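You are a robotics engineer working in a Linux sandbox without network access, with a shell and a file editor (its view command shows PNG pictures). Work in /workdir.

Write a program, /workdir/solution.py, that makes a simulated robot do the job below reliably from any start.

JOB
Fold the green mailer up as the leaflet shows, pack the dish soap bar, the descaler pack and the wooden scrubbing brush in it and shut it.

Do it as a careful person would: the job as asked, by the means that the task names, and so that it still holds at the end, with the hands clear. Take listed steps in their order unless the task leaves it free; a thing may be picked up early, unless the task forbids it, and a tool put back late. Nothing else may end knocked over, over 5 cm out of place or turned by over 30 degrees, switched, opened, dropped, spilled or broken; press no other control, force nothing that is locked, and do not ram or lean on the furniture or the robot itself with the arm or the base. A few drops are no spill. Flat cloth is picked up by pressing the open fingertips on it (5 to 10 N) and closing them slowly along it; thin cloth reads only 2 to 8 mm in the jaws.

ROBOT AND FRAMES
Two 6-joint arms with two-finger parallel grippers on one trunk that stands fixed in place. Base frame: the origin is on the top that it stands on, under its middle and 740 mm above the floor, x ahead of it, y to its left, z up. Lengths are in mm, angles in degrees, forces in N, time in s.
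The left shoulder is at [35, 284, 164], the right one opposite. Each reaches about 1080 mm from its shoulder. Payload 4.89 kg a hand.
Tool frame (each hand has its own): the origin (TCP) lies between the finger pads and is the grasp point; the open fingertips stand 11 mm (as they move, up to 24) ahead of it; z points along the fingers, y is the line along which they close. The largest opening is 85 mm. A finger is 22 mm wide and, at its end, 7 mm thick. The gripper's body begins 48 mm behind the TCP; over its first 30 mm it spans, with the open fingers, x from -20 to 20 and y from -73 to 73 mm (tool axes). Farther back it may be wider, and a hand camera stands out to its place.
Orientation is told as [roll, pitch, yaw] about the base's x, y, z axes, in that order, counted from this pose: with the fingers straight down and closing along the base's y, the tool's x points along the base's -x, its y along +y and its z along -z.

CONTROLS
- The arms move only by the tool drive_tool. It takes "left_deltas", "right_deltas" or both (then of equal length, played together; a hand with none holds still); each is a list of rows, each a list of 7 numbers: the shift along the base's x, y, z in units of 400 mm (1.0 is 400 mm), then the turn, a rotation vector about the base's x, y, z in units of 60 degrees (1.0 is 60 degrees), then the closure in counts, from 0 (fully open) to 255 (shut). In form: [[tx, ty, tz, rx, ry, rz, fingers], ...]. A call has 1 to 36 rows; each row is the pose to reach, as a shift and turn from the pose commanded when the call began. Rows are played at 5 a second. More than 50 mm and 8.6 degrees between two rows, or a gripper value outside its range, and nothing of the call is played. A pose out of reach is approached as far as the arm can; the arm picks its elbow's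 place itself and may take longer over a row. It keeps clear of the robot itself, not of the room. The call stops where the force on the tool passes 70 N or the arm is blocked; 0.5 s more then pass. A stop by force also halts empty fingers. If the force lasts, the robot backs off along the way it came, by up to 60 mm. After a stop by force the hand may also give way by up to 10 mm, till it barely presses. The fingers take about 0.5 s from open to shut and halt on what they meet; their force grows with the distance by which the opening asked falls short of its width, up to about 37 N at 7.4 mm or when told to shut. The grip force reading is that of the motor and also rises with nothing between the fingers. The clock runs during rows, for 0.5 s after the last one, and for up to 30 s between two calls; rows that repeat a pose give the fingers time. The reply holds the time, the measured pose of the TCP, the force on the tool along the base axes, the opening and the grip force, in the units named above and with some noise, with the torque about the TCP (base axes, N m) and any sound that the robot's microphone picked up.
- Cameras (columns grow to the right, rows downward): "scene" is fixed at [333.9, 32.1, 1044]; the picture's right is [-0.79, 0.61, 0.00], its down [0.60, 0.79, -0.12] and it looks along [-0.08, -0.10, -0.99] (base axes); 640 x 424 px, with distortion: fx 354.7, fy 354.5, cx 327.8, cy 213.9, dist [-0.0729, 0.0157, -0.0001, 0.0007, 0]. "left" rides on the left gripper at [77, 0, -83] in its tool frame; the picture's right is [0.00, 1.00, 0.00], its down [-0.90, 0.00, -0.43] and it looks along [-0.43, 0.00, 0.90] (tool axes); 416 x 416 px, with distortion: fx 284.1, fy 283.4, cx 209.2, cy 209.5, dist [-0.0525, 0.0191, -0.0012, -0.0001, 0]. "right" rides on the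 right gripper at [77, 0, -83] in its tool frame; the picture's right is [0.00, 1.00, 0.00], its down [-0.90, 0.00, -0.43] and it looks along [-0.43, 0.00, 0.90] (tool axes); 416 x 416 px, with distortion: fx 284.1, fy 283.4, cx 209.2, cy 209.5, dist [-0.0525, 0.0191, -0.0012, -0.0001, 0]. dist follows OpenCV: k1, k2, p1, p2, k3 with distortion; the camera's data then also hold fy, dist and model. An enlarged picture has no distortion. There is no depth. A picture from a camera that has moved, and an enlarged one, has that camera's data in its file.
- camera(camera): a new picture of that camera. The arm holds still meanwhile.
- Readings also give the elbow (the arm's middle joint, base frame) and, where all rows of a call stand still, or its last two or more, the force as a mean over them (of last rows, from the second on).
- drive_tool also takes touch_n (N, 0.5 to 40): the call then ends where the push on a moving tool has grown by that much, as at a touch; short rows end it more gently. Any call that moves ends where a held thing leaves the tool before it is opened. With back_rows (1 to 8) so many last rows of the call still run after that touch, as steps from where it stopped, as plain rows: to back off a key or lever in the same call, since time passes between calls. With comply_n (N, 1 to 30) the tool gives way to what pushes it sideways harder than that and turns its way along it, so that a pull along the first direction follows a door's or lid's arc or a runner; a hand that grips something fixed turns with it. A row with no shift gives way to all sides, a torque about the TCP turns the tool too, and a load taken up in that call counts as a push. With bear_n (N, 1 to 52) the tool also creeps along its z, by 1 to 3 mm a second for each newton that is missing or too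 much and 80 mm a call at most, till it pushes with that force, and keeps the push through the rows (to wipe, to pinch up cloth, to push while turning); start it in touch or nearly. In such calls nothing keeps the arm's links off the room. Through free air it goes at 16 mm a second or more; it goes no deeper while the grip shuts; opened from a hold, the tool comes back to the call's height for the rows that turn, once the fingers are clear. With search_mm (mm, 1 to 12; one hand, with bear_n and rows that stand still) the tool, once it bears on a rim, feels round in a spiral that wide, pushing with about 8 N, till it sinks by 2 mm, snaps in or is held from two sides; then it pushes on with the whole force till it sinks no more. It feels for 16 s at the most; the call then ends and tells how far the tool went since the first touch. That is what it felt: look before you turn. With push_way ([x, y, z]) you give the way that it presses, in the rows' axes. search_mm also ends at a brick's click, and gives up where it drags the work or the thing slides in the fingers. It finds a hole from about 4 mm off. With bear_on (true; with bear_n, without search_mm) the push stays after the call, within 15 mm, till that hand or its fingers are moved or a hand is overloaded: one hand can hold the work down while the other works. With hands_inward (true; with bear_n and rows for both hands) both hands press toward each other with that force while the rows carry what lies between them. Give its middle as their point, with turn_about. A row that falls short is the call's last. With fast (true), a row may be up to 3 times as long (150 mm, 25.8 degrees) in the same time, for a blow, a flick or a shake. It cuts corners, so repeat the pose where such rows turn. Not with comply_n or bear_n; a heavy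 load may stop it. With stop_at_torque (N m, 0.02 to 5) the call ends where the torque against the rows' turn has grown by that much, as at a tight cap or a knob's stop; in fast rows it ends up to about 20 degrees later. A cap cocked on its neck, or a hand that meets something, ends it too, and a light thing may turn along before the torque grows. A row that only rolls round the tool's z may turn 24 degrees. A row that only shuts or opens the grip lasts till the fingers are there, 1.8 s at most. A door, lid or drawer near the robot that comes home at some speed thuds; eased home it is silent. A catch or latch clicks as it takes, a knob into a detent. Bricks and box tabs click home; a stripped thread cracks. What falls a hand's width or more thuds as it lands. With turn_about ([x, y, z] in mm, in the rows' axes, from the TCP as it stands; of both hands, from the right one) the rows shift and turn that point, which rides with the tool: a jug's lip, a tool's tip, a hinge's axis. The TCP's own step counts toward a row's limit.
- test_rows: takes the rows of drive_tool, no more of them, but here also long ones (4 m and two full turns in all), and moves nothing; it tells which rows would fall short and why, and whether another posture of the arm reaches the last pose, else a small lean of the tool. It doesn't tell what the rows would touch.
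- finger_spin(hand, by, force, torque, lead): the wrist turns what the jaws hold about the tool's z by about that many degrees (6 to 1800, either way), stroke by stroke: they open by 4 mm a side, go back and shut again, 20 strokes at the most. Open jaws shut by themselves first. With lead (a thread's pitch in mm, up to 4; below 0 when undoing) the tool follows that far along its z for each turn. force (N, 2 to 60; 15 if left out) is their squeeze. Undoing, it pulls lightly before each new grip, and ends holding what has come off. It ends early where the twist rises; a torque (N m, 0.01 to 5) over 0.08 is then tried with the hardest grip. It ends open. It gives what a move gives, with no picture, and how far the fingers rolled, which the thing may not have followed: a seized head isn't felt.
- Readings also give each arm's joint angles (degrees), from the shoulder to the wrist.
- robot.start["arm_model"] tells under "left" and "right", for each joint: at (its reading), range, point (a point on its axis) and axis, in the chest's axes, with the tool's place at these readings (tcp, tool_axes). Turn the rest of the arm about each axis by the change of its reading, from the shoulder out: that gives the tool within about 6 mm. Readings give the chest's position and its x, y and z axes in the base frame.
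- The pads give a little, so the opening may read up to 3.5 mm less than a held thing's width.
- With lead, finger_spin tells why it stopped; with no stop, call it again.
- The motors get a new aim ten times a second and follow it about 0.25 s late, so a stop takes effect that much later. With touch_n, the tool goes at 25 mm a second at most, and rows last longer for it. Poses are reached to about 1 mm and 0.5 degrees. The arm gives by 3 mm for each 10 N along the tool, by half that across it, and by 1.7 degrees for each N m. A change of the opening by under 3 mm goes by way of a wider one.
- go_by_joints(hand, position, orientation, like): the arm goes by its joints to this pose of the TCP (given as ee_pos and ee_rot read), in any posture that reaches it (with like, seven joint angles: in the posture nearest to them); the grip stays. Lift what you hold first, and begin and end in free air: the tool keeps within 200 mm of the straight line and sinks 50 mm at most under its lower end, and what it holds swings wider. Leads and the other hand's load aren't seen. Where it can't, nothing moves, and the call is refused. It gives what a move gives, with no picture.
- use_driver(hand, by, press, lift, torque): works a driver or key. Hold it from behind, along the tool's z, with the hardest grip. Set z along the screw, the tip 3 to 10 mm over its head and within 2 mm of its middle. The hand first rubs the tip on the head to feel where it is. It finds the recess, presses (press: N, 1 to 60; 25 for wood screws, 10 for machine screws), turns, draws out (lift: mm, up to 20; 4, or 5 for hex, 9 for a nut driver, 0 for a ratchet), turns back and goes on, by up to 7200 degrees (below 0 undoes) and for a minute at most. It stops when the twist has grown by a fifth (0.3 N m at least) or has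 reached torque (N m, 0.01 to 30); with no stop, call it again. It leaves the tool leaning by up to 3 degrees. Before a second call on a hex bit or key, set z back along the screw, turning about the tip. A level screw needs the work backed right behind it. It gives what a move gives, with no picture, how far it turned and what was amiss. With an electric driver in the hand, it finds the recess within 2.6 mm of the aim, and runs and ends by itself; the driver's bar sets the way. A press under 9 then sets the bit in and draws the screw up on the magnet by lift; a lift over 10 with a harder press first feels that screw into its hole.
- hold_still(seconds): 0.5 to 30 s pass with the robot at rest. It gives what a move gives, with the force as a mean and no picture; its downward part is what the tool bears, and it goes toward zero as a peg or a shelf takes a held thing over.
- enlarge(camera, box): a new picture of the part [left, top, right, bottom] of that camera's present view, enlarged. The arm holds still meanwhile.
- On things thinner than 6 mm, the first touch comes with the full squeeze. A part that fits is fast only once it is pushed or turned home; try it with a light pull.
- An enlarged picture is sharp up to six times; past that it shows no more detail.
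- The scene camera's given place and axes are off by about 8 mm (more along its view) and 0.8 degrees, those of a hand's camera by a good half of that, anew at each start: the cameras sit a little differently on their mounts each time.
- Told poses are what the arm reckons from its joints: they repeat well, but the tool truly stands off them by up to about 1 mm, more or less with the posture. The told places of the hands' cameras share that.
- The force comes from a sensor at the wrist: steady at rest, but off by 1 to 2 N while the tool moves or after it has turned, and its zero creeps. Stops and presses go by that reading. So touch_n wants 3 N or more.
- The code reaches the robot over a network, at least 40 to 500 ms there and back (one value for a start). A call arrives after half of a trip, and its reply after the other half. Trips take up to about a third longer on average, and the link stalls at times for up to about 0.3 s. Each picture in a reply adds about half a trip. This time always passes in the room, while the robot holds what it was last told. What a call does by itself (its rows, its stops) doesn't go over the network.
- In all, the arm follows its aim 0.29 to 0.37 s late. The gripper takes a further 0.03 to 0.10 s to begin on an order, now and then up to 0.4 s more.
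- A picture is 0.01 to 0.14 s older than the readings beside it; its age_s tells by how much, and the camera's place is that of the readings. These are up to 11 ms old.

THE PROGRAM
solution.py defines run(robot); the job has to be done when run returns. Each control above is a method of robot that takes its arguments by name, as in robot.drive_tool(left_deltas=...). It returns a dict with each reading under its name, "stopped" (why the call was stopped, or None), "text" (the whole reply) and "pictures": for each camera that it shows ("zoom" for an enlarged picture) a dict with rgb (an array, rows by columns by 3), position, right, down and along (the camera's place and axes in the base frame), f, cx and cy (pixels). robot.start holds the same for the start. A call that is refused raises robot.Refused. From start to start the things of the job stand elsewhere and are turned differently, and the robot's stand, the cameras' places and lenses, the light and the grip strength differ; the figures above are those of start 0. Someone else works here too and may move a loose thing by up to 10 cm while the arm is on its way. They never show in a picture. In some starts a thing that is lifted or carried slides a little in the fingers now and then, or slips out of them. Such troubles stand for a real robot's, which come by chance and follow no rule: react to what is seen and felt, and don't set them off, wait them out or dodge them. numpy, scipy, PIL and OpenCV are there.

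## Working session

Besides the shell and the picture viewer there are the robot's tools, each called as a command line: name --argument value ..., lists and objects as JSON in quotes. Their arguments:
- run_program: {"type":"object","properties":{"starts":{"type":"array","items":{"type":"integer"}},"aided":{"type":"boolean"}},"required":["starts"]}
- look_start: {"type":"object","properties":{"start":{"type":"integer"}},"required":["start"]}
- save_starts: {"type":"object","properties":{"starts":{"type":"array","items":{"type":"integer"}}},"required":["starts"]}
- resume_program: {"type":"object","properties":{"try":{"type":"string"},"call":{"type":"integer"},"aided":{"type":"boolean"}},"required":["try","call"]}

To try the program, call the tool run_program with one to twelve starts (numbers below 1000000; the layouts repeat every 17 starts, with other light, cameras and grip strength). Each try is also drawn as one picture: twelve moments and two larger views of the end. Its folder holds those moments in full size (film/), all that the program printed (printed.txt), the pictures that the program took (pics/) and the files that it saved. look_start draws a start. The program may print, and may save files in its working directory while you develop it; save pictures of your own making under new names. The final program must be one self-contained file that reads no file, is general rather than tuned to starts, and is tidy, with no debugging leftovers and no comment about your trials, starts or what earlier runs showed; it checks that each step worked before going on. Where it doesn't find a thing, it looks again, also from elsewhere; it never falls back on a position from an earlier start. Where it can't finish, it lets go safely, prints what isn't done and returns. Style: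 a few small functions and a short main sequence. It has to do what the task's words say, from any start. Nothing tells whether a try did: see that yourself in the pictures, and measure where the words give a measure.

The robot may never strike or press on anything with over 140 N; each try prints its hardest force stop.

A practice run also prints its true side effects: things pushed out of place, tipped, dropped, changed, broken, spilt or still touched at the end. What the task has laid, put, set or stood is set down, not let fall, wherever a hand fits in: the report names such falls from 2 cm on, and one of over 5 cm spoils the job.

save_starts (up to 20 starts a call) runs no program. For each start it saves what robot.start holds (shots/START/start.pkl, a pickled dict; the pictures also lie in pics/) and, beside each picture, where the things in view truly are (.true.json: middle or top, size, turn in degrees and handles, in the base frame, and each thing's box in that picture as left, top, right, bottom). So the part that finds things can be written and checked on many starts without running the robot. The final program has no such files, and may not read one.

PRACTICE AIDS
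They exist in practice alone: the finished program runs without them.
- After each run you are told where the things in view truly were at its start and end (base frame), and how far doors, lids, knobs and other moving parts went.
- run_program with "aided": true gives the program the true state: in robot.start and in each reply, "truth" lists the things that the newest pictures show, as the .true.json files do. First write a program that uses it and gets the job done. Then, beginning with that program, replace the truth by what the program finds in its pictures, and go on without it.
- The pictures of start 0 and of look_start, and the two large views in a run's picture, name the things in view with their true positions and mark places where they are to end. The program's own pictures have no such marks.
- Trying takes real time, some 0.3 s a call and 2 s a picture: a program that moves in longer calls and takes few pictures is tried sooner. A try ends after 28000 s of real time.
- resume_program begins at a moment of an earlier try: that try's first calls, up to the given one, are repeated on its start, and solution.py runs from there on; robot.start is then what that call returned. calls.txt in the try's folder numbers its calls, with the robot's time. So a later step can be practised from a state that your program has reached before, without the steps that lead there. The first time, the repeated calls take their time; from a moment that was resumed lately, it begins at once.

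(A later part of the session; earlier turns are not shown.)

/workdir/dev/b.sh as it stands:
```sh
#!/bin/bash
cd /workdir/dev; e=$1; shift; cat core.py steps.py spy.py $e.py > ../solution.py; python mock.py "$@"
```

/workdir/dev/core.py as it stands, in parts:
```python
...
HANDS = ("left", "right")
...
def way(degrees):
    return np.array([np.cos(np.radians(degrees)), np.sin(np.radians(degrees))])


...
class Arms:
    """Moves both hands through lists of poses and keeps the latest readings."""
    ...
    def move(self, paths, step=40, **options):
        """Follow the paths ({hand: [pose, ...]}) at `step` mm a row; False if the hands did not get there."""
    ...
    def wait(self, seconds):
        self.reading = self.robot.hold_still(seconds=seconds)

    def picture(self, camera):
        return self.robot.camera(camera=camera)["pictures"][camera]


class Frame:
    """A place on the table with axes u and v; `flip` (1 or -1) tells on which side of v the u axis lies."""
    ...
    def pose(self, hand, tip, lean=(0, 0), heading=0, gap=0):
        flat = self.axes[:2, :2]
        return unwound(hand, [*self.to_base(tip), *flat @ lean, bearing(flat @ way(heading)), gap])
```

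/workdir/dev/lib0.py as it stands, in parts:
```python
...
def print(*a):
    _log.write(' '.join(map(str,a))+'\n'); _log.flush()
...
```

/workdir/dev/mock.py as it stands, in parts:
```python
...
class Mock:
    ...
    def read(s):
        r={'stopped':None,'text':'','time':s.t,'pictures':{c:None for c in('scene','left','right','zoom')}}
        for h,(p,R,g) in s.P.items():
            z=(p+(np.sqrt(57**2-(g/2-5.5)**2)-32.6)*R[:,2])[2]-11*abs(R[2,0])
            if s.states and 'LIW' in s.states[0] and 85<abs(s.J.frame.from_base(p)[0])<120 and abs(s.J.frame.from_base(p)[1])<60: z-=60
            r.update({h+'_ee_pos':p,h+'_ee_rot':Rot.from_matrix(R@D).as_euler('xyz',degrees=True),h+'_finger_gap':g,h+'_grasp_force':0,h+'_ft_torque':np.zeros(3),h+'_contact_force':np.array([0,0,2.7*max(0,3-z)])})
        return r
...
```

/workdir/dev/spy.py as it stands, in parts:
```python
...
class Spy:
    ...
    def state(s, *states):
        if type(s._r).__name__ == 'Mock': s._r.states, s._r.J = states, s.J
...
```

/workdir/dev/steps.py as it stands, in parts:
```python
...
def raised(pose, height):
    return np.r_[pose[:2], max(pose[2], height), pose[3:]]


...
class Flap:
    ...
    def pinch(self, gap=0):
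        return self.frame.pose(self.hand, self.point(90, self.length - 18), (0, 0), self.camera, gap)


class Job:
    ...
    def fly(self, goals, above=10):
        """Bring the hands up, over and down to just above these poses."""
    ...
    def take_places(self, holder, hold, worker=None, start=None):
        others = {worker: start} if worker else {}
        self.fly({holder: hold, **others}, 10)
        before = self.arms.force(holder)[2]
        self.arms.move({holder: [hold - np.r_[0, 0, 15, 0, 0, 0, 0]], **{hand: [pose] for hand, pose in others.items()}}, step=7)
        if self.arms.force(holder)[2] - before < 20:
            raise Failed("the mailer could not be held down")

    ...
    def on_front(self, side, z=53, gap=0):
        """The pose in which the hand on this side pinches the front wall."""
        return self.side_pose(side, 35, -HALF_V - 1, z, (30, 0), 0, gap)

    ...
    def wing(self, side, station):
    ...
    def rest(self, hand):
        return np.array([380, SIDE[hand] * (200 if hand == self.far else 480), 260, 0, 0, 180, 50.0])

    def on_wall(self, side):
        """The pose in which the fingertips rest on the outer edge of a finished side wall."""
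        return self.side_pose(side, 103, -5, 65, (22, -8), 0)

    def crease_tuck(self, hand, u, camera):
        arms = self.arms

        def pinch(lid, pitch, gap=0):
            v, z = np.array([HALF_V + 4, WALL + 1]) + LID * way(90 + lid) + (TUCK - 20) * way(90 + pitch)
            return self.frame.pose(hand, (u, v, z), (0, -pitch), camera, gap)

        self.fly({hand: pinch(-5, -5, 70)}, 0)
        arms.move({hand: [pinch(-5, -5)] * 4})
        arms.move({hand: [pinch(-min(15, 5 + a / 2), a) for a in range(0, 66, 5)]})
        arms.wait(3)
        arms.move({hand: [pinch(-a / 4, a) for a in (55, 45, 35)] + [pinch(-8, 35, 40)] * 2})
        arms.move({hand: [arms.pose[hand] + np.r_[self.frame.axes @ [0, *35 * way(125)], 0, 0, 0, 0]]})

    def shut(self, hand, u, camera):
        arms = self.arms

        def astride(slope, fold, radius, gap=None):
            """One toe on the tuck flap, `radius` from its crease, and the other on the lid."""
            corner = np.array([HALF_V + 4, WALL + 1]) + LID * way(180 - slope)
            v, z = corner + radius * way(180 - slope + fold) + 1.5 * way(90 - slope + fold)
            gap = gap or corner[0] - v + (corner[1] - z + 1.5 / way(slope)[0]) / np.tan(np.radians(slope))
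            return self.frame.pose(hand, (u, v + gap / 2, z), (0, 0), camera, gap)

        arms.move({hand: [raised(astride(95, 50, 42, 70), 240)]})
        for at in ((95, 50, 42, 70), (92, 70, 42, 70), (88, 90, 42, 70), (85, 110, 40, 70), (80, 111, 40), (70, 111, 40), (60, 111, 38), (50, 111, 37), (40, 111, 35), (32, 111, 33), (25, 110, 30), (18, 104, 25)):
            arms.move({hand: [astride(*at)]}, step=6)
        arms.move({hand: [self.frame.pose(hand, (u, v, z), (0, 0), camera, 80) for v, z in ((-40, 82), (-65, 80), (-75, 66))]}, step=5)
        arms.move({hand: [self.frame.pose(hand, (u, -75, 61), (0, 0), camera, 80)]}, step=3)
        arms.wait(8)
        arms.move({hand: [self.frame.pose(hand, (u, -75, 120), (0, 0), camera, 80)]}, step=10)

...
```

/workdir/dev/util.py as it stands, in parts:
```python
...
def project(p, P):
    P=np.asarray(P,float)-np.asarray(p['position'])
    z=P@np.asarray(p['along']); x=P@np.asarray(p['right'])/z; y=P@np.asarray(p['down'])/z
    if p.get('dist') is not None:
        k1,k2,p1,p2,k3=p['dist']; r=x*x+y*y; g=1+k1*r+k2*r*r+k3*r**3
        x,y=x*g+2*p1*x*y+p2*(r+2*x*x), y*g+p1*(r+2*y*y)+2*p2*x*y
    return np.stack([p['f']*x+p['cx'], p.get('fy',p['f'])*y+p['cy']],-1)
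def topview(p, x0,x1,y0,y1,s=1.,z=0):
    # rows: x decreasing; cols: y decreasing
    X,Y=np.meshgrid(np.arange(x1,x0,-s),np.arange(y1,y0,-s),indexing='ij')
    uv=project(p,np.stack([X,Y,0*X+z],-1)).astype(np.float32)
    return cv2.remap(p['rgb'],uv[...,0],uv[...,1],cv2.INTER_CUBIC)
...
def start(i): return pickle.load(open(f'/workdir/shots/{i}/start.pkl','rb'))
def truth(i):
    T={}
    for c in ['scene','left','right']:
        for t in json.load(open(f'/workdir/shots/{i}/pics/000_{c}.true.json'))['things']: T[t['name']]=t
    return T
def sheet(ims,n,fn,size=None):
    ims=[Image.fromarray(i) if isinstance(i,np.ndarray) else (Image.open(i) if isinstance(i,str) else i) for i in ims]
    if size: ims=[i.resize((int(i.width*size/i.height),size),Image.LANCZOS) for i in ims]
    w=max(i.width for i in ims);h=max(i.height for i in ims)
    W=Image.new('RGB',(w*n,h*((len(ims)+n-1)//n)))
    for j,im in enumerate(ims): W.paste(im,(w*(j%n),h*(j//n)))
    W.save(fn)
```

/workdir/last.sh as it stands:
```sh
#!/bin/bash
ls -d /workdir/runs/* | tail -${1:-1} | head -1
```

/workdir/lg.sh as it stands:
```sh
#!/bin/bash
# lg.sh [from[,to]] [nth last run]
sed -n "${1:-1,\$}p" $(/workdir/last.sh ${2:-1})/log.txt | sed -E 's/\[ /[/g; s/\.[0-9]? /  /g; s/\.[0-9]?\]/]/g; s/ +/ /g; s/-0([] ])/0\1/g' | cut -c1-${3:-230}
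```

```bash
cd /workdir; ./lg.sh '30,$' | sed -E 's/(bar|pack|brush)\[[^ ]*//g'
```

```text
#30 t444 pack L e[0 0 0] g35 F[-4 -7 -3] R F[4 5 0] | 
#31 t446 pack L e[0 0 0] g35 F[0 0 0] R F[4 5 0] | 
#32 t448 pack L e[0 0 0] g41 F[0 0 -1] R F[4 5 0] | 
#33 t451 pack L e[0 0 0] g40 F[0 1 0 ] R F[4 5 0] |
#34 t0 left | 
#35 t458 fly<wing L e[0 0 0] g40 F[0 1 0] R e[0 0 0] g50 F[0 0 0] |
#36 t461 carry_by_front<wing L e[0 0 0] g3 F[0 2 0] R F[0 0 0] |   mailer[254,-141,2],139,0 
#37 t462 wing L e[0 0 8] g3 F[5 1 19] R F[0 0 0] |
#38 t468 fly<wing L F[4 2 18] R e[0 0 0] g0 F[3 4 0] |
#39 t470 wing L F[4 1 19] R e[0 0 0] g0 F[3 4 0] |
#40 t474 wing L F[1 3 17] R e[0 0 0] g0 F[5 3 0] | FW88 L-1
#41 t478 wing L F[2 3 18] R F[5 3 0] |
#42 t481 wing L F[1 3 17] R e[0 0 0] g0 F[5 5 0] | L2
#43 t483 L F[0 2 16] R e[0 0 0] g0 F[4 4 0] |
#44 t489 fly L F[0 3 16] R e[0 0 0] g49 F[0 0 0 ] |
#45 t493 carry_by_front L e[0 0 0] g3 F[0 1 0] R F[0 0 0] |   mailer[230,-85,2],88,1 
#46 t494 L e[0 0 0] g40 F[0 0 0] R F[0 0 0] |
#47 t499 fly<wing L e[0 0 0] g49 F[2 4 1] R e[0 0 0] g41 F[-4 -3 0] |
#48 t501 carry_by_front<wing L F[2 4 1] R e[0 0 0] g3 F[-4 -3 0] |
#49 t503 wing L F[2 3 1] R e[0 0 8] g3 F[-3 1 25] |
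#50 t510 fly<wing L e[0 0 0] g0 F[0 0 0] R F[-3 0 24] |
#51 t511 wing L e[0 0 0] g0 F[0 0 -1] R F[-3 0 24] |
#52 t516 wing L e[0 0 0] g0 F[0 -2 0 ] R F[-3 0 23] | L-2 RLW172
#53 t520 wing L F[-1 -2 0] R F[-3 0 22] |
#54 t523 wing L e[0 0 0] g0 F[0 0 0] R F[-3 0 22] | L2 RLW100
#55 t0 scene |
#56 t526 fly<take_places L F[-1 0 0] R e[0 0 1] g3 F[-5 -3 0] |   mailer[167,-143,16],90,8 FW85 LLW100 
#57 t527 take_places L F[0 0 0] R e[0 0 3] g3 F[-2 -2 8] |   mailer[166,-131,6],88,5  ['the right upper arm leant on something, up to 4 N']
```

```bash
cd /workdir/dev; cat > e17.py <<'E'
def run(robot):
    robot=Spy(robot); A=robot.arms=Arms(robot)
    J=Job(A,Frame((230,-85),178,1)); robot.F=J.frame; robot.J=J; J.height=100; h='right'
    if type(robot._r).__name__=='Mock': J.wing(1,J.frame)
    else: A.aim[h]=(A.aim[h][0]-8*Z,A.aim[h][1]); A.pose[h][6]=0
    S=dict(FW=86,BW=86,L=4,TF=3,RBE=90,RFE=90,LFE=90,LBE=90,LOW=90,ROW=90,LWT=90,RWT=90,LIW=90,RIW=90,LLW=99,RLW=99); robot.state(S)
    A.move({h:[J.on_front(-1,gap=40)]*2})
    J.take_places(h,J.on_wall(-1))
    J.height=250; J.crease_tuck('left',25,0); robot.state(); A.picture('scene'); J.shut('left',25,0); A.wait(10)
    J.fly({h:J.rest(h) for h in HANDS}); A.picture('scene')
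E
./b.sh e17 16
```

```text
16 t=98 {}
   run:562 r:link/LLW3
   take_places:300<run:563 r:pad/LWT0 r:pad/LOW1 r:pad/LIW1 r:pad/LFE1
   crease_tuck:464<run:564 l:heel/TF0 l:pad/TF0
   crease_tuck:466<run:564 l:pad/TF0 l:heel/TF3
```

resume_program --try "026_start16" --call 173 --aided true

```text
start 16: the program ran to its end; ended at 606 s after 30 calls; force stops 0; side effects: none; picture: runs/027_start16/film.png
truly, at the start (base frame, mm): green mailer middle [273.0, -128.0, 2.0], turned 81.0 degrees; dish soap bar middle [120.0, 227.0, 18.0], turned -86.0 degrees; green mailer inside top [269.0, -127.0, 3.0], turned 81.0 degrees; descaler pack middle [264.0, 228.0, 18.0], turned -91.0 degrees; wooden scrubbing brush middle [192.0, 227.0, 19.0], turned -92.0 degrees; green mailer right front ear middle [380.0, -22.0, 2.0], turned to -0.0 degrees (shut 90.0, open 0.0); green mailer front wall middle [362.0, -142.0, 2.0], turned to 0.0 degrees (shut 90.0, open 0.0); green mailer right outer wall middle [293.0, 1.0, 2.0], turned to -0.0 degrees (shut 90.0, open 0.0); green mailer right wall top middle [299.0, 35.0, 2.0], turned to 0.0 degrees (shut 90.0, open 0.0); green mailer right inner wall middle [304.0, 69.0, 2.0], turned to 0.0 degrees (shut 90.0, open 0.0); green mailer left front ear middle [342.0, -262.0, 2.0], turned to -0.0 degrees (shut 90.0, open 0.0)
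truly, at the end (base frame, mm): green mailer middle [237.0, -84.0, 2.0], turned 87.0 degrees; dish soap bar middle [241.0, -28.0, 12.0], turned -4.0 degrees; green mailer inside top [233.0, -84.0, 3.0], turned 87.0 degrees; descaler pack middle [231.0, -141.0, 12.0], turned -6.0 degrees; wooden scrubbing brush middle [234.0, -85.0, 13.0], turned -3.0 degrees; green mailer right lid wing middle [243.0, -1.0, 85.0], turned to 99.8 degrees (shut 90.0, open 0.0); green mailer right wall top middle [242.0, 11.0, 64.0], turned to 93.1 degrees (shut 90.0, open 0.0); green mailer tuck flap middle [266.0, -86.0, 167.0], turned to -49.6 degrees (shut 90.0, open 0.0); bread board middle [203.0, 228.0, 5.0], turned -90.0 degrees; green mailer right front ear middle [276.0, 9.0, 33.0], turned to 89.5 degrees (shut 90.0, open 0.0); green mailer right outer wall middle [242.0, 14.0, 33.0], turned to 89.6 degrees (shut 90.0, open 0.0); green mailer right inner wall middle [242.0, 7.0, 33.0], turned to 86.2 degrees (shut 90.0, open 0.0); green mailer lid middle [223.0, -83.0, 102.0], turned to 48.4 degrees (shut 90.0, open 0.0); green mailer front wall middle [297.0, -87.0, 33.0], turned to 88.0 degrees (shut 90.0, open 0.0); green mailer left lid wing middle [234.0, -167.0, 85.0], turned to 99.8 degrees (shut 90.0, open 0.0); green mailer left wall top middle [232.0, -179.0, 64.0], turned to 93.0 degrees (shut 90.0, open 0.0)
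truly, parts that move: green mailer right front ear turns from 90 (shut) to 0 (open) degrees: -0 at the start, -0 to 89.5 on the way, 89.5 at the end; green mailer front wall turns from 90 (shut) to 0 (open) degrees: 0 at the start, 0 to 88.3 on the way, 88 at the end; green mailer right outer wall turns from 90 (shut) to 0 (open) degrees: -0 at the start, -0 to 89.6 on the way, 89.6 at the end; green mailer right wall top turns from 90 (shut) to 0 (open) degrees: 0 at the start, 0 to 93.9 on the way, 93.1 at the end; green mailer right inner wall turns from 90 (shut) to 0 (open) degrees: 0 at the start, 0 to 86.2 on the way, 86.2 at the end; green mailer left front ear turns from 90 (shut) to 0 (open) degrees: -0 at the start, -0 to 89.9 on the way, 89.5 at the end; green mailer left inner wall turns from 90 (shut) to 0 (open) degrees: 86 at the start, 86 to 86.4 on the way, 86.3 at the end; green mailer left outer wall turns from 90 (shut) to 0 (open) degrees: 89.8 at the start, 89.5 to 90.3 on the way, 89.6 at the end
```

```bash
cd /workdir; ./lg.sh | sed -E 's/(bar|pack|brush)\[[^ ]*//g'
```

```text
#1 t525 L F[0 0 0] R e[0 1 0] g40 F[-1 -5 0] |
#2 t527 fly<take_places L F[0 0 0] R e[0 1 0] g0 F[-1 -6 0] |
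#3 t529 take_places L F[0 0 0] R e[0 0 12] g0 F[-2 5 40] |
#4 t534 fly<crease_tuck L e[0 0 0] g69 F[0 1 0] R F[-2 3 39] | BW85 TF3
#5 t536 crease_tuck L e[0 0 0] g3 F[0 1 0] R F[-2 3 39] | TF-1
#6 t540 crease_tuck L e[0 0 1] g3 F[1 0 6] R F[-2 2 39] | L-8 TF78
#7 t544 crease_tuck L F[0 -1 6] R F[-2 1 39] |
#8 t546 crease_tuck L e[0 0 0] g40 F[0 0 1 ] R F[-2 0 39 ] | L-1 TF38
#9 t547 crease_tuck L e[0 0 0] g40 F[0 1 0] R F[-2 0 39] |
#10 t0 scene |
#11 t550 shut L e[0 0 0] g69 F[0 2 0] R F[-2 0 38] |
#12 t552 shut L e[0 0 0] g69 F[0 2 0 ] R F[-2 0 38] |
#13 t554 shut L e[0 0 0] g69 F[0 1 0] R F[-2 0 38] |
#14 t556 shut L e[0 0 0] g69 F[0 1 0] R F[-2 0 38] |
#15 t557 shut L e[0 0 0] g69 F[0 1 2 ] R F[-2 0 38] | TF40
#16 t559 shut L e[0 0 2] g41 F[2 3 8 ] R F[-2 0 38] | BW90 L7 TF17
#17 t561 shut L e[0 -2 10] g43 F[7 -1 26] R F[-2 -1 37] | L16 TF7
#18 t563 shut L e[0 -1 2] g43 F[0 0 6] R F[-2 -1 37] | BW85 L46 TF-47
#19 t565 shut L e[0 0 1] g48 F[2 0 4] R F[-2 -1 37] | L57 TF-65
#20 t567 shut L e[0 0 1] g53 F[2 0 3] R F[-2 -1 37] | L66 TF-80
#21 t568 shut L e[0 0 0] g62 F[2 0 3] R F[-2 -1 37] | L73 TF-93
#22 t570 shut L e[0 0 0] g72 F[1 -1 3] R F[-2 0 39] | L78 TF-104
#23 t571 shut L e[0 0 0] g85 F[1 0 2] R F[-2 -1 37] | L83 TF-116
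#24 t576 shut L e[0 2 9] g85 F[2 11 25] R F[-2 -2 37] | mailer[232,-85,2],88,0 BW91 L80 TF-58
#25 t578 shut L e[0 1 13] g85 F[5 11 33] R F[-2 -3 36] | RLW104
#26 t586 shut L F[2 8 22] R F[-3 -4 36] | LLW114 L84 RLW117
#27 t589 shut L e[0 0 0] g80 F[0 2 0] R F[-2 -4 36] | LLW100 L57 RLW100 TF-51
#28 t599 L F[0 1 0] R F[-2 -4 36] |
#29 t606 fly L e[0 0 -1 ] g50 F[0 4 0] R e[0 1 0] g49 F[0 0 0] | mailer[237,-84,2],87,0 L48
#30 t0 scene |   
```

```bash
cd /workdir/dev; python - <<'E'
s=open('steps.py').read()
s=s.replace("for a in range(0, 66, 5)]})","for a in range(0, 76, 5)]})")
s=s.replace("[pinch(-a / 4, a) for a in (55, 45, 35)] + [pinch(-8, 35, 40)] * 2","[pinch(-a / 5, a) for a in (65, 55, 45, 40)] + [pinch(-8, 40, 40)] * 2")
s=s.replace("35 * way(125)","35 * way(130)")
s=s.replace("[raised(astride(95, 50, 42, 70), 240)]","[raised(arms.pose[hand], 250), raised(astride(97, 25, 44, 70), 245)]")
s=s.replace("((95, 50, 42, 70), (92, 70, 42, 70), (88, 90, 42, 70), (85, 110, 40, 70), (80, 111, 40), (70, 111, 40)","((97, 25, 42, 70), (95, 42, 39, 70), (88, 55, 38, 70), (83, 70, 38, 70), (80, 85, 38, 70), (78, 100, 38, 60), (76, 108, 38), (70, 111, 38)")
open('steps.py','w').write(s)
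E
./b.sh e17 16
```

```text
16 t=101 {}
   run:562 r:link/LLW3
   take_places:300<run:563 r:pad/LWT0 r:pad/LOW1 r:pad/LIW1 r:pad/LFE1
   crease_tuck:464<run:564 l:heel/TF0 l:pad/TF0
   crease_tuck:466<run:564 l:pad/TF1 l:heel/TF3
```

resume_program --try "026_start16" --call 173 --aided true

```text
start 16: the program ran to its end; ended at 612 s after 32 calls; force stops 0; side effects: none; picture: runs/028_start16/film.png
truly, at the start (base frame, mm): green mailer middle [273.0, -128.0, 2.0], turned 81.0 degrees; dish soap bar middle [120.0, 227.0, 18.0], turned -86.0 degrees; green mailer inside top [269.0, -127.0, 3.0], turned 81.0 degrees; descaler pack middle [264.0, 228.0, 18.0], turned -91.0 degrees; wooden scrubbing brush middle [192.0, 227.0, 19.0], turned -92.0 degrees; green mailer right front ear middle [380.0, -22.0, 2.0], turned to -0.0 degrees (shut 90.0, open 0.0); green mailer front wall middle [362.0, -142.0, 2.0], turned to 0.0 degrees (shut 90.0, open 0.0); green mailer right outer wall middle [293.0, 1.0, 2.0], turned to -0.0 degrees (shut 90.0, open 0.0); green mailer right wall top middle [299.0, 35.0, 2.0], turned to 0.0 degrees (shut 90.0, open 0.0); green mailer right inner wall middle [304.0, 69.0, 2.0], turned to 0.0 degrees (shut 90.0, open 0.0); green mailer left front ear middle [342.0, -262.0, 2.0], turned to -0.0 degrees (shut 90.0, open 0.0)
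truly, at the end (base frame, mm): green mailer middle [236.0, -84.0, 2.0], turned 87.0 degrees; dish soap bar middle [237.0, -28.0, 12.0], turned -4.0 degrees; green mailer inside top [232.0, -84.0, 3.0], turned 87.0 degrees; descaler pack middle [230.0, -142.0, 12.0], turned -6.0 degrees; wooden scrubbing brush middle [232.0, -86.0, 13.0], turned -3.0 degrees; green mailer right wall top middle [241.0, 11.0, 64.0], turned to 93.2 degrees (shut 90.0, open 0.0); bread board middle [203.0, 228.0, 5.0], turned -90.0 degrees; green mailer right front ear middle [275.0, 9.0, 33.0], turned to 89.5 degrees (shut 90.0, open 0.0); green mailer right lid wing middle [243.0, -7.0, 50.0], turned to 114.9 degrees (shut 90.0, open 0.0); green mailer right outer wall middle [241.0, 14.0, 33.0], turned to 89.6 degrees (shut 90.0, open 0.0); green mailer right inner wall middle [241.0, 7.0, 33.0], turned to 86.1 degrees (shut 90.0, open 0.0); green mailer tuck flap middle [292.0, -87.0, 49.0], turned to 95.9 degrees (shut 90.0, open 0.0); green mailer lid middle [235.0, -84.0, 71.0], turned to 82.4 degrees (shut 90.0, open 0.0); green mailer front wall middle [296.0, -88.0, 33.0], turned to 87.9 degrees (shut 90.0, open 0.0); green mailer left wall top middle [230.0, -179.0, 64.0], turned to 93.0 degrees (shut 90.0, open 0.0); green mailer left lid wing middle [234.0, -162.0, 49.0], turned to 112.0 degrees (shut 90.0, open 0.0)
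truly, parts that move: green mailer right front ear turns from 90 (shut) to 0 (open) degrees: -0 at the start, -0 to 89.5 on the way, 89.5 at the end; green mailer front wall turns from 90 (shut) to 0 (open) degrees: 0 at the start, 0 to 88.1 on the way, 87.9 at the end; green mailer right outer wall turns from 90 (shut) to 0 (open) degrees: -0 at the start, -0 to 89.6 on the way, 89.6 at the end; green mailer right wall top turns from 90 (shut) to 0 (open) degrees: 0 at the start, 0 to 93.6 on the way, 93.2 at the end; green mailer right inner wall turns from 90 (shut) to 0 (open) degrees: 0 at the start, 0 to 86.1 on the way, 86.1 at the end; green mailer left front ear turns from 90 (shut) to 0 (open) degrees: -0 at the start, -0 to -0 on the way, -0 at the end; green mailer right lid wing turns from 90 (shut) to 0 (open) degrees: 100 at the start, 99.7 to 115.6 on the way, 114.9 at the end; green mailer left wall top turns from 90 (shut) to 0 (open) degrees: 92.9 at the start, 92.9 to 93 on the way, 93 at the end
```

```bash
cd /workdir; ./lg.sh '5,$' | sed -E 's/(bar|pack|brush)\[[^ ]*//g'
```

```text
#5 t536 crease_tuck L e[0 0 0] g3 F[0 1 0] R F[-2 3 40 ] | TF-1
#6 t540 crease_tuck L e[0 -1 1] g3 F[0 -1 6] R F[-3 2 39] | L-8 TF88
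#7 t544 crease_tuck L F[1 -1 5] R F[-3 1 39] |
#8 t546 crease_tuck L e[0 0 0] g40 F[0 0 1] R F[-2 1 39] | L-1 TF48
#9 t548 crease_tuck L e[0 0 0] g40 F[0 1 1] R F[-2 0 39] |
#10 t0 scene |
#11 t551 shut L e[0 0 0] g69 F[0 1 0] R F[-2 0 38] |
#12 t553 shut L e[0 0 0] g69 F[0 2 0] R F[-2 0 38] |
#13 t554 shut L e[0 0 0 ] g69 F[0 2 0] R F[-2 0 38] | L1
#14 t556 shut L e[0 0 0] g69 F[-1 3 0] R F[-2 0 39 ] | L8 TF57
#15 t558 shut L e[0 0 0] g70 F[1 2 1] R F[-2 0 38] |  BW87 L11 TF69
#16 t560 shut L e[0 0 1] g70 F[0 1 3] R F[-2 0 39 ] |  TF83
#17 t561 shut L e[0 0 1] g60 F[0 1 4] R F[-2 -1 37] | L14 TF98
#18 t563 shut L e[0 0 0] g39 F[-1 1 2] R F[-2 -1 37] | TF109
#19 t565 shut L e[0 0 1 ] g41 F[0 1 4] R F[-2 -1 38] | BW91 TF113
#20 t567 shut L e[0 0 0] g44 F[-1 3 3] R F[-2 -1 37] | L24 TF115
#21 t569 shut L e[0 0 0] g50 F[-1 1 3] R F[-3 -1 38] | mailer[232,-85,2],89,0 L33
#22 t572 shut L e[0 0 2] g56 F[0 0 7 ] R F[-2 -2 37] | L42
#23 t574 shut L e[0 0 1] g64 F[0 1 6] R F[-2 -1 37] | L49
#24 t575 shut L e[0 0 2] g75 F[0 0 9] R F[-3 -2 37] | L54
#25 t577 shut L e[0 0 2] g86 F[1 2 9] R F[-3 -2 37] | L59 TF113
#26 t582 shut L e[-1 3 8] g85 F[1 16 23 ] R F[-2 -5 35] |   mailer[235,-84,2],87,0 L80 TF98 
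#27 t584 shut L e[-1 3 12] g85 F[1 16 32] R F[-2 -6 35] | RLW103
#28 t592 shut L F[2 12 25 ] R F[-3 -7 35] |   LLW111 L83 RLW114 TF96
#29 t595 shut L e[0 0 0] g80 F[0 2 -1] R F[-2 -7 35] |
#30 t605 L F[0 1 0] R F[-2 -6 35] |
#31 t612 fly L e[0 0 0] g50 F[0 5 0] R e[0 0 0] g49 F[0 0 0] | RBE90
#32 t0 scene |
```

```bash
cd /workdir/dev
cat util.py; python - <<'E'
import util,json
for i in (2,15,4,9):
    print(i,{k:(v.get('centre'),v.get('yaw'),v.get('size')) for k,v in util.truth(i).items() if 'mailer ' not in k})
E
```

```text
import numpy as np, cv2, json, pickle
from PIL import Image
def project(p, P):
    P=np.asarray(P,float)-np.asarray(p['position'])
    z=P@np.asarray(p['along']); x=P@np.asarray(p['right'])/z; y=P@np.asarray(p['down'])/z
    if p.get('dist') is not None:
        k1,k2,p1,p2,k3=p['dist']; r=x*x+y*y; g=1+k1*r+k2*r*r+k3*r**3
        x,y=x*g+2*p1*x*y+p2*(r+2*x*x), y*g+p1*(r+2*y*y)+2*p2*x*y
    return np.stack([p['f']*x+p['cx'], p.get('fy',p['f'])*y+p['cy']],-1)
def topview(p, x0,x1,y0,y1,s=1.,z=0):
    # rows: x decreasing; cols: y decreasing
    X,Y=np.meshgrid(np.arange(x1,x0,-s),np.arange(y1,y0,-s),indexing='ij')
    uv=project(p,np.stack([X,Y,0*X+z],-1)).astype(np.float32)
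    return cv2.remap(p['rgb'],uv[...,0],uv[...,1],cv2.INTER_CUBIC)
def loadpic(f):
    p=json.load(open(f[:-4]+'.json')); p['rgb']=np.array(Image.open(f).convert('RGB'))
    for k in ['position','right','down','along']: p[k]=np.array(p[k])
    return p
def start(i): return pickle.load(open(f'/workdir/shots/{i}/start.pkl','rb'))
def truth(i):
    T={}
    for c in ['scene','left','right']:
        for t in json.load(open(f'/workdir/shots/{i}/pics/000_{c}.true.json'))['things']: T[t['name']]=t
    return T
def sheet(ims,n,fn,size=None):
    ims=[Image.fromarray(i) if isinstance(i,np.ndarray) else (Image.open(i) if isinstance(i,str) else i) for i in ims]
    if size: ims=[i.resize((int(i.width*size/i.height),size),Image.LANCZOS) for i in ims]
    w=max(i.width for i in ims);h=max(i.height for i in ims)
    W=Image.new('RGB',(w*n,h*((len(ims)+n-1)//n)))
    for j,im in enumerate(ims): W.paste(im,(w*(j%n),h*(j//n)))
    W.save(fn)
2 {'green mailer': ([18.0, 212.0, 2.0], -70.0, [196.0, 118.0, 3.0]), 'dish soap bar': ([136.0, -255.0, 18.0], -64.0, [76.0, 46.0, 18.0]), 'descaler pack': ([269.0, -199.0, 18.0], -69.0, [84.0, 42.0, 17.0]), 'wooden scrubbing brush': ([202.0, -227.0, 19.0], -70.0, [88.0, 36.0, 19.0])}
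15 {'green mailer': ([146.0, 243.0, 2.0], -110.0, [196.0, 118.0, 3.0]), 'dish soap bar': ([98.0, -180.0, 18.0], -133.0, [76.0, 46.0, 18.0]), 'descaler pack': ([197.0, -285.0, 18.0], -138.0, [84.0, 42.0, 17.0]), 'wooden scrubbing brush': ([148.0, -233.0, 19.0], -139.0, [88.0, 36.0, 19.0])}
4 {'green mailer': ([96.0, -198.0, 2.0], 57.0, [196.0, 118.0, 3.0]), 'dish soap bar': ([207.0, 333.0, 18.0], -165.0, [76.0, 46.0, 18.0]), 'descaler pack': ([237.0, 191.0, 18.0], -170.0, [84.0, 42.0, 17.0]), 'wooden scrubbing brush': ([222.0, 262.0, 19.0], -171.0, [88.0, 36.0, 19.0])}
9 {'green mailer': ([177.0, -123.0, 2.0], 128.0, [196.0, 118.0, 3.0]), 'dish soap bar': ([208.0, 160.0, 18.0], -53.0, [76.0, 46.0, 18.0]), 'descaler pack': ([328.0, 240.0, 18.0], -58.0, [84.0, 42.0, 17.0]), 'wooden scrubbing brush': ([268.0, 200.0, 19.0], -59.0, [88.0, 36.0, 19.0])}
```

```bash
cd /workdir/dev; python - <<'E'
import util,cv2,numpy as np
ims=[]
for i in (2,15,4):
    p=util.start(i)['pictures']['scene']; t=util.topview(p,-200,650,-500,550,2.).copy()
    for x in range(-200,651,100): cv2.line(t,(0,(650-x)//2),(8,(650-x)//2),(255,255,0)); cv2.putText(t,str(x),(10,(650-x)//2+4),0,.35,(255,255,0))
    for y in range(-400,501,200): cv2.putText(t,'|'+str(y),((550-y)//2,12),0,.35,(255,255,0))
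    ims.append(t)
util.sheet(ims,3,'a.png')
E
```

```text
(no output)
```

View /workdir/dev/a.png

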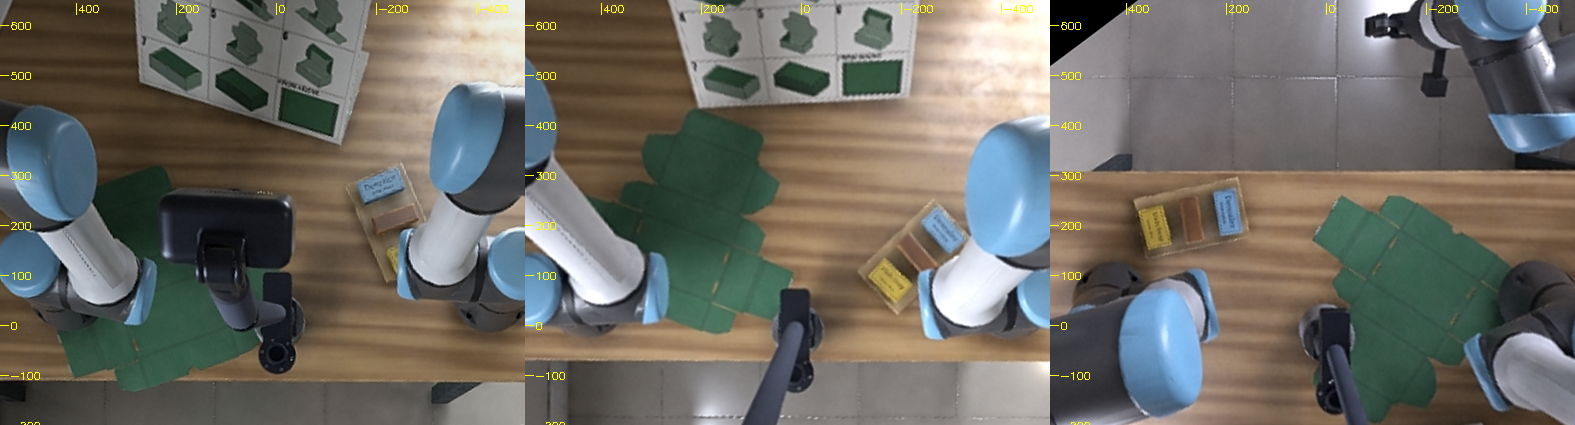

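```bash
cd /workdir/dev; python - <<'E'
import util,cv2,numpy as np
ims=[]
for i in list(range(17))+[33,50,67,84,101]:
    p=util.start(i)['pictures']['scene']; T=util.truth(i); o=[]
    hsv=cv2.cvtColor(p['rgb'].astype(np.float32)/255,cv2.COLOR_RGB2HSV)
    def col(c,yaw,a,b,z,off=0):
        d=np.array([np.cos(np.radians(yaw)),np.sin(np.radians(yaw)),0]); n=np.array([-d[1],d[0],0])
        P=[np.r_[c[:2],z]+d*(s+off)+n*t for s in np.linspace(-a,a,7) for t in np.linspace(-b,b,5)]
        q=np.clip(util.project(p,P).round().astype(int),0,[639,p['rgb'].shape[0]-1]); h=np.median(hsv[q[:,1],q[:,0]],0); return '%3.0f/%2.0f/%2.0f'%(h[0],h[1]*100,h[2]*100)
    for n in ('green mailer','dish soap bar','descaler pack','wooden scrubbing brush'):
        o.append(col(T[n]['centre'],T[n]['yaw'],32,13,3 if n[0]=='g' else 27) if n in T else '    -    ')
    b=T.get('wooden scrubbing brush')
    if b:
        o+= [col(b['centre'],b['yaw']+90,3,40,9,35),col(b['centre'],b['yaw']+90,10,60,0,-125),col(b['centre'],b['yaw']+90,10,60,0,125)]
        c=b['centre']; ims.append(util.topview(p,c[0]-130,c[0]+130,c[1]-130,c[1]+130,1.6,27))
    print('%3d'%i,*o,np.round(p['position']),round(p['f']))
util.sheet(ims,8,'a.png')
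E
```

```text
  0 141/34/39  44/66/62 208/35/60  24/56/42  33/43/41  28/48/51  29/47/51 [ 334.   32. 1044.] 355
  1 150/39/35  46/60/53 209/40/51  25/51/35  35/40/27  29/42/40  31/41/45 [ 381.  186. 1129.] 447
  2 148/40/34 207/37/60 208/33/63  21/27/43  35/23/44 209/18/47  31/28/55 [-316.  -71. 1431.] 537
  3 138/34/38  43/59/58 207/34/49  25/51/38  34/29/38  28/36/49  29/49/47 [ 382.  -47. 1072.] 388
  4 154/38/36  45/61/59 211/41/67  22/48/40  30/32/32  28/43/28  29/37/60 [ 460.  224. 1200.] 392
  5 145/39/42  47/58/68 205/37/60  26/50/44  37/36/47  33/43/50  32/42/49 [ 436.    8. 1093.] 381
  6 151/37/31  45/61/53 211/40/52  24/48/34  32/35/29  29/41/49  29/43/31 [ 421.  114. 1176.] 478
  7 142/36/40  45/62/66 207/36/54  25/52/39  33/38/29  31/46/51  30/48/39 [ 478.  131. 1096.] 372
  8 145/35/38  44/64/72 211/35/60  23/53/44  30/39/47  28/47/55  25/39/50 [ 404.  -46. 1100.] 351
  9 192/39/77  41/60/36 205/32/46  34/36/39 208/42/64  46/60/58  33/26/26 [1191. 1015. 1216.] 537
 10 150/39/32  47/58/53 208/41/52  27/45/35  34/30/32  31/36/45  31/37/35 [ 412.   39. 1138.] 501
 11 134/33/36  41/65/53 206/32/46  25/55/35  26/54/43  28/52/45  29/47/48 [ 395.  309. 1137.] 390
 12 142/34/40  43/63/72 209/31/56  23/49/42  24/43/47  30/47/62  28/30/47 [ 560.   82. 1044.] 419
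 13 154/38/47  47/57/66 209/40/68  26/46/45 209/28/59  29/28/55 200/38/64 [ 571.  175. 1416.] 534
 14 150/38/38  45/51/47 206/38/58  29/48/35  30/45/42  29/40/39  34/37/46 [388. 184. 997.] 468
 15 149/38/30  46/56/67 210/34/72  22/37/46  33/25/37  31/41/47  30/27/73 [ -38.  -71. 1060.] 313
 16 135/34/35  39/56/38  35/39/46  32/49/35 205/33/55  42/37/56  30/50/46 [ 413.   98. 1092.] 428
 33 140/37/38  44/50/62 206/36/55  24/50/37  35/40/30  30/14/53  30/46/54 [ 417.   99. 1174.] 463
 50 138/34/41  42/55/70 207/33/65  25/54/47  32/42/42  27/36/58  30/47/63 [ 384.   41. 1130.] 448
 67 146/37/42  44/49/70 209/37/67  23/47/40  33/40/41  29/29/66  30/45/51 [ 373.   19. 1115.] 453
 84 146/38/40  47/52/66 207/39/65  25/49/39  35/39/35  32/30/56  33/42/54 [ 370.   50. 1146.] 444
101 139/34/38  41/53/65 209/33/55  23/51/38  32/26/40  24/31/57  29/47/53 [552. 136. 999.] 454
```

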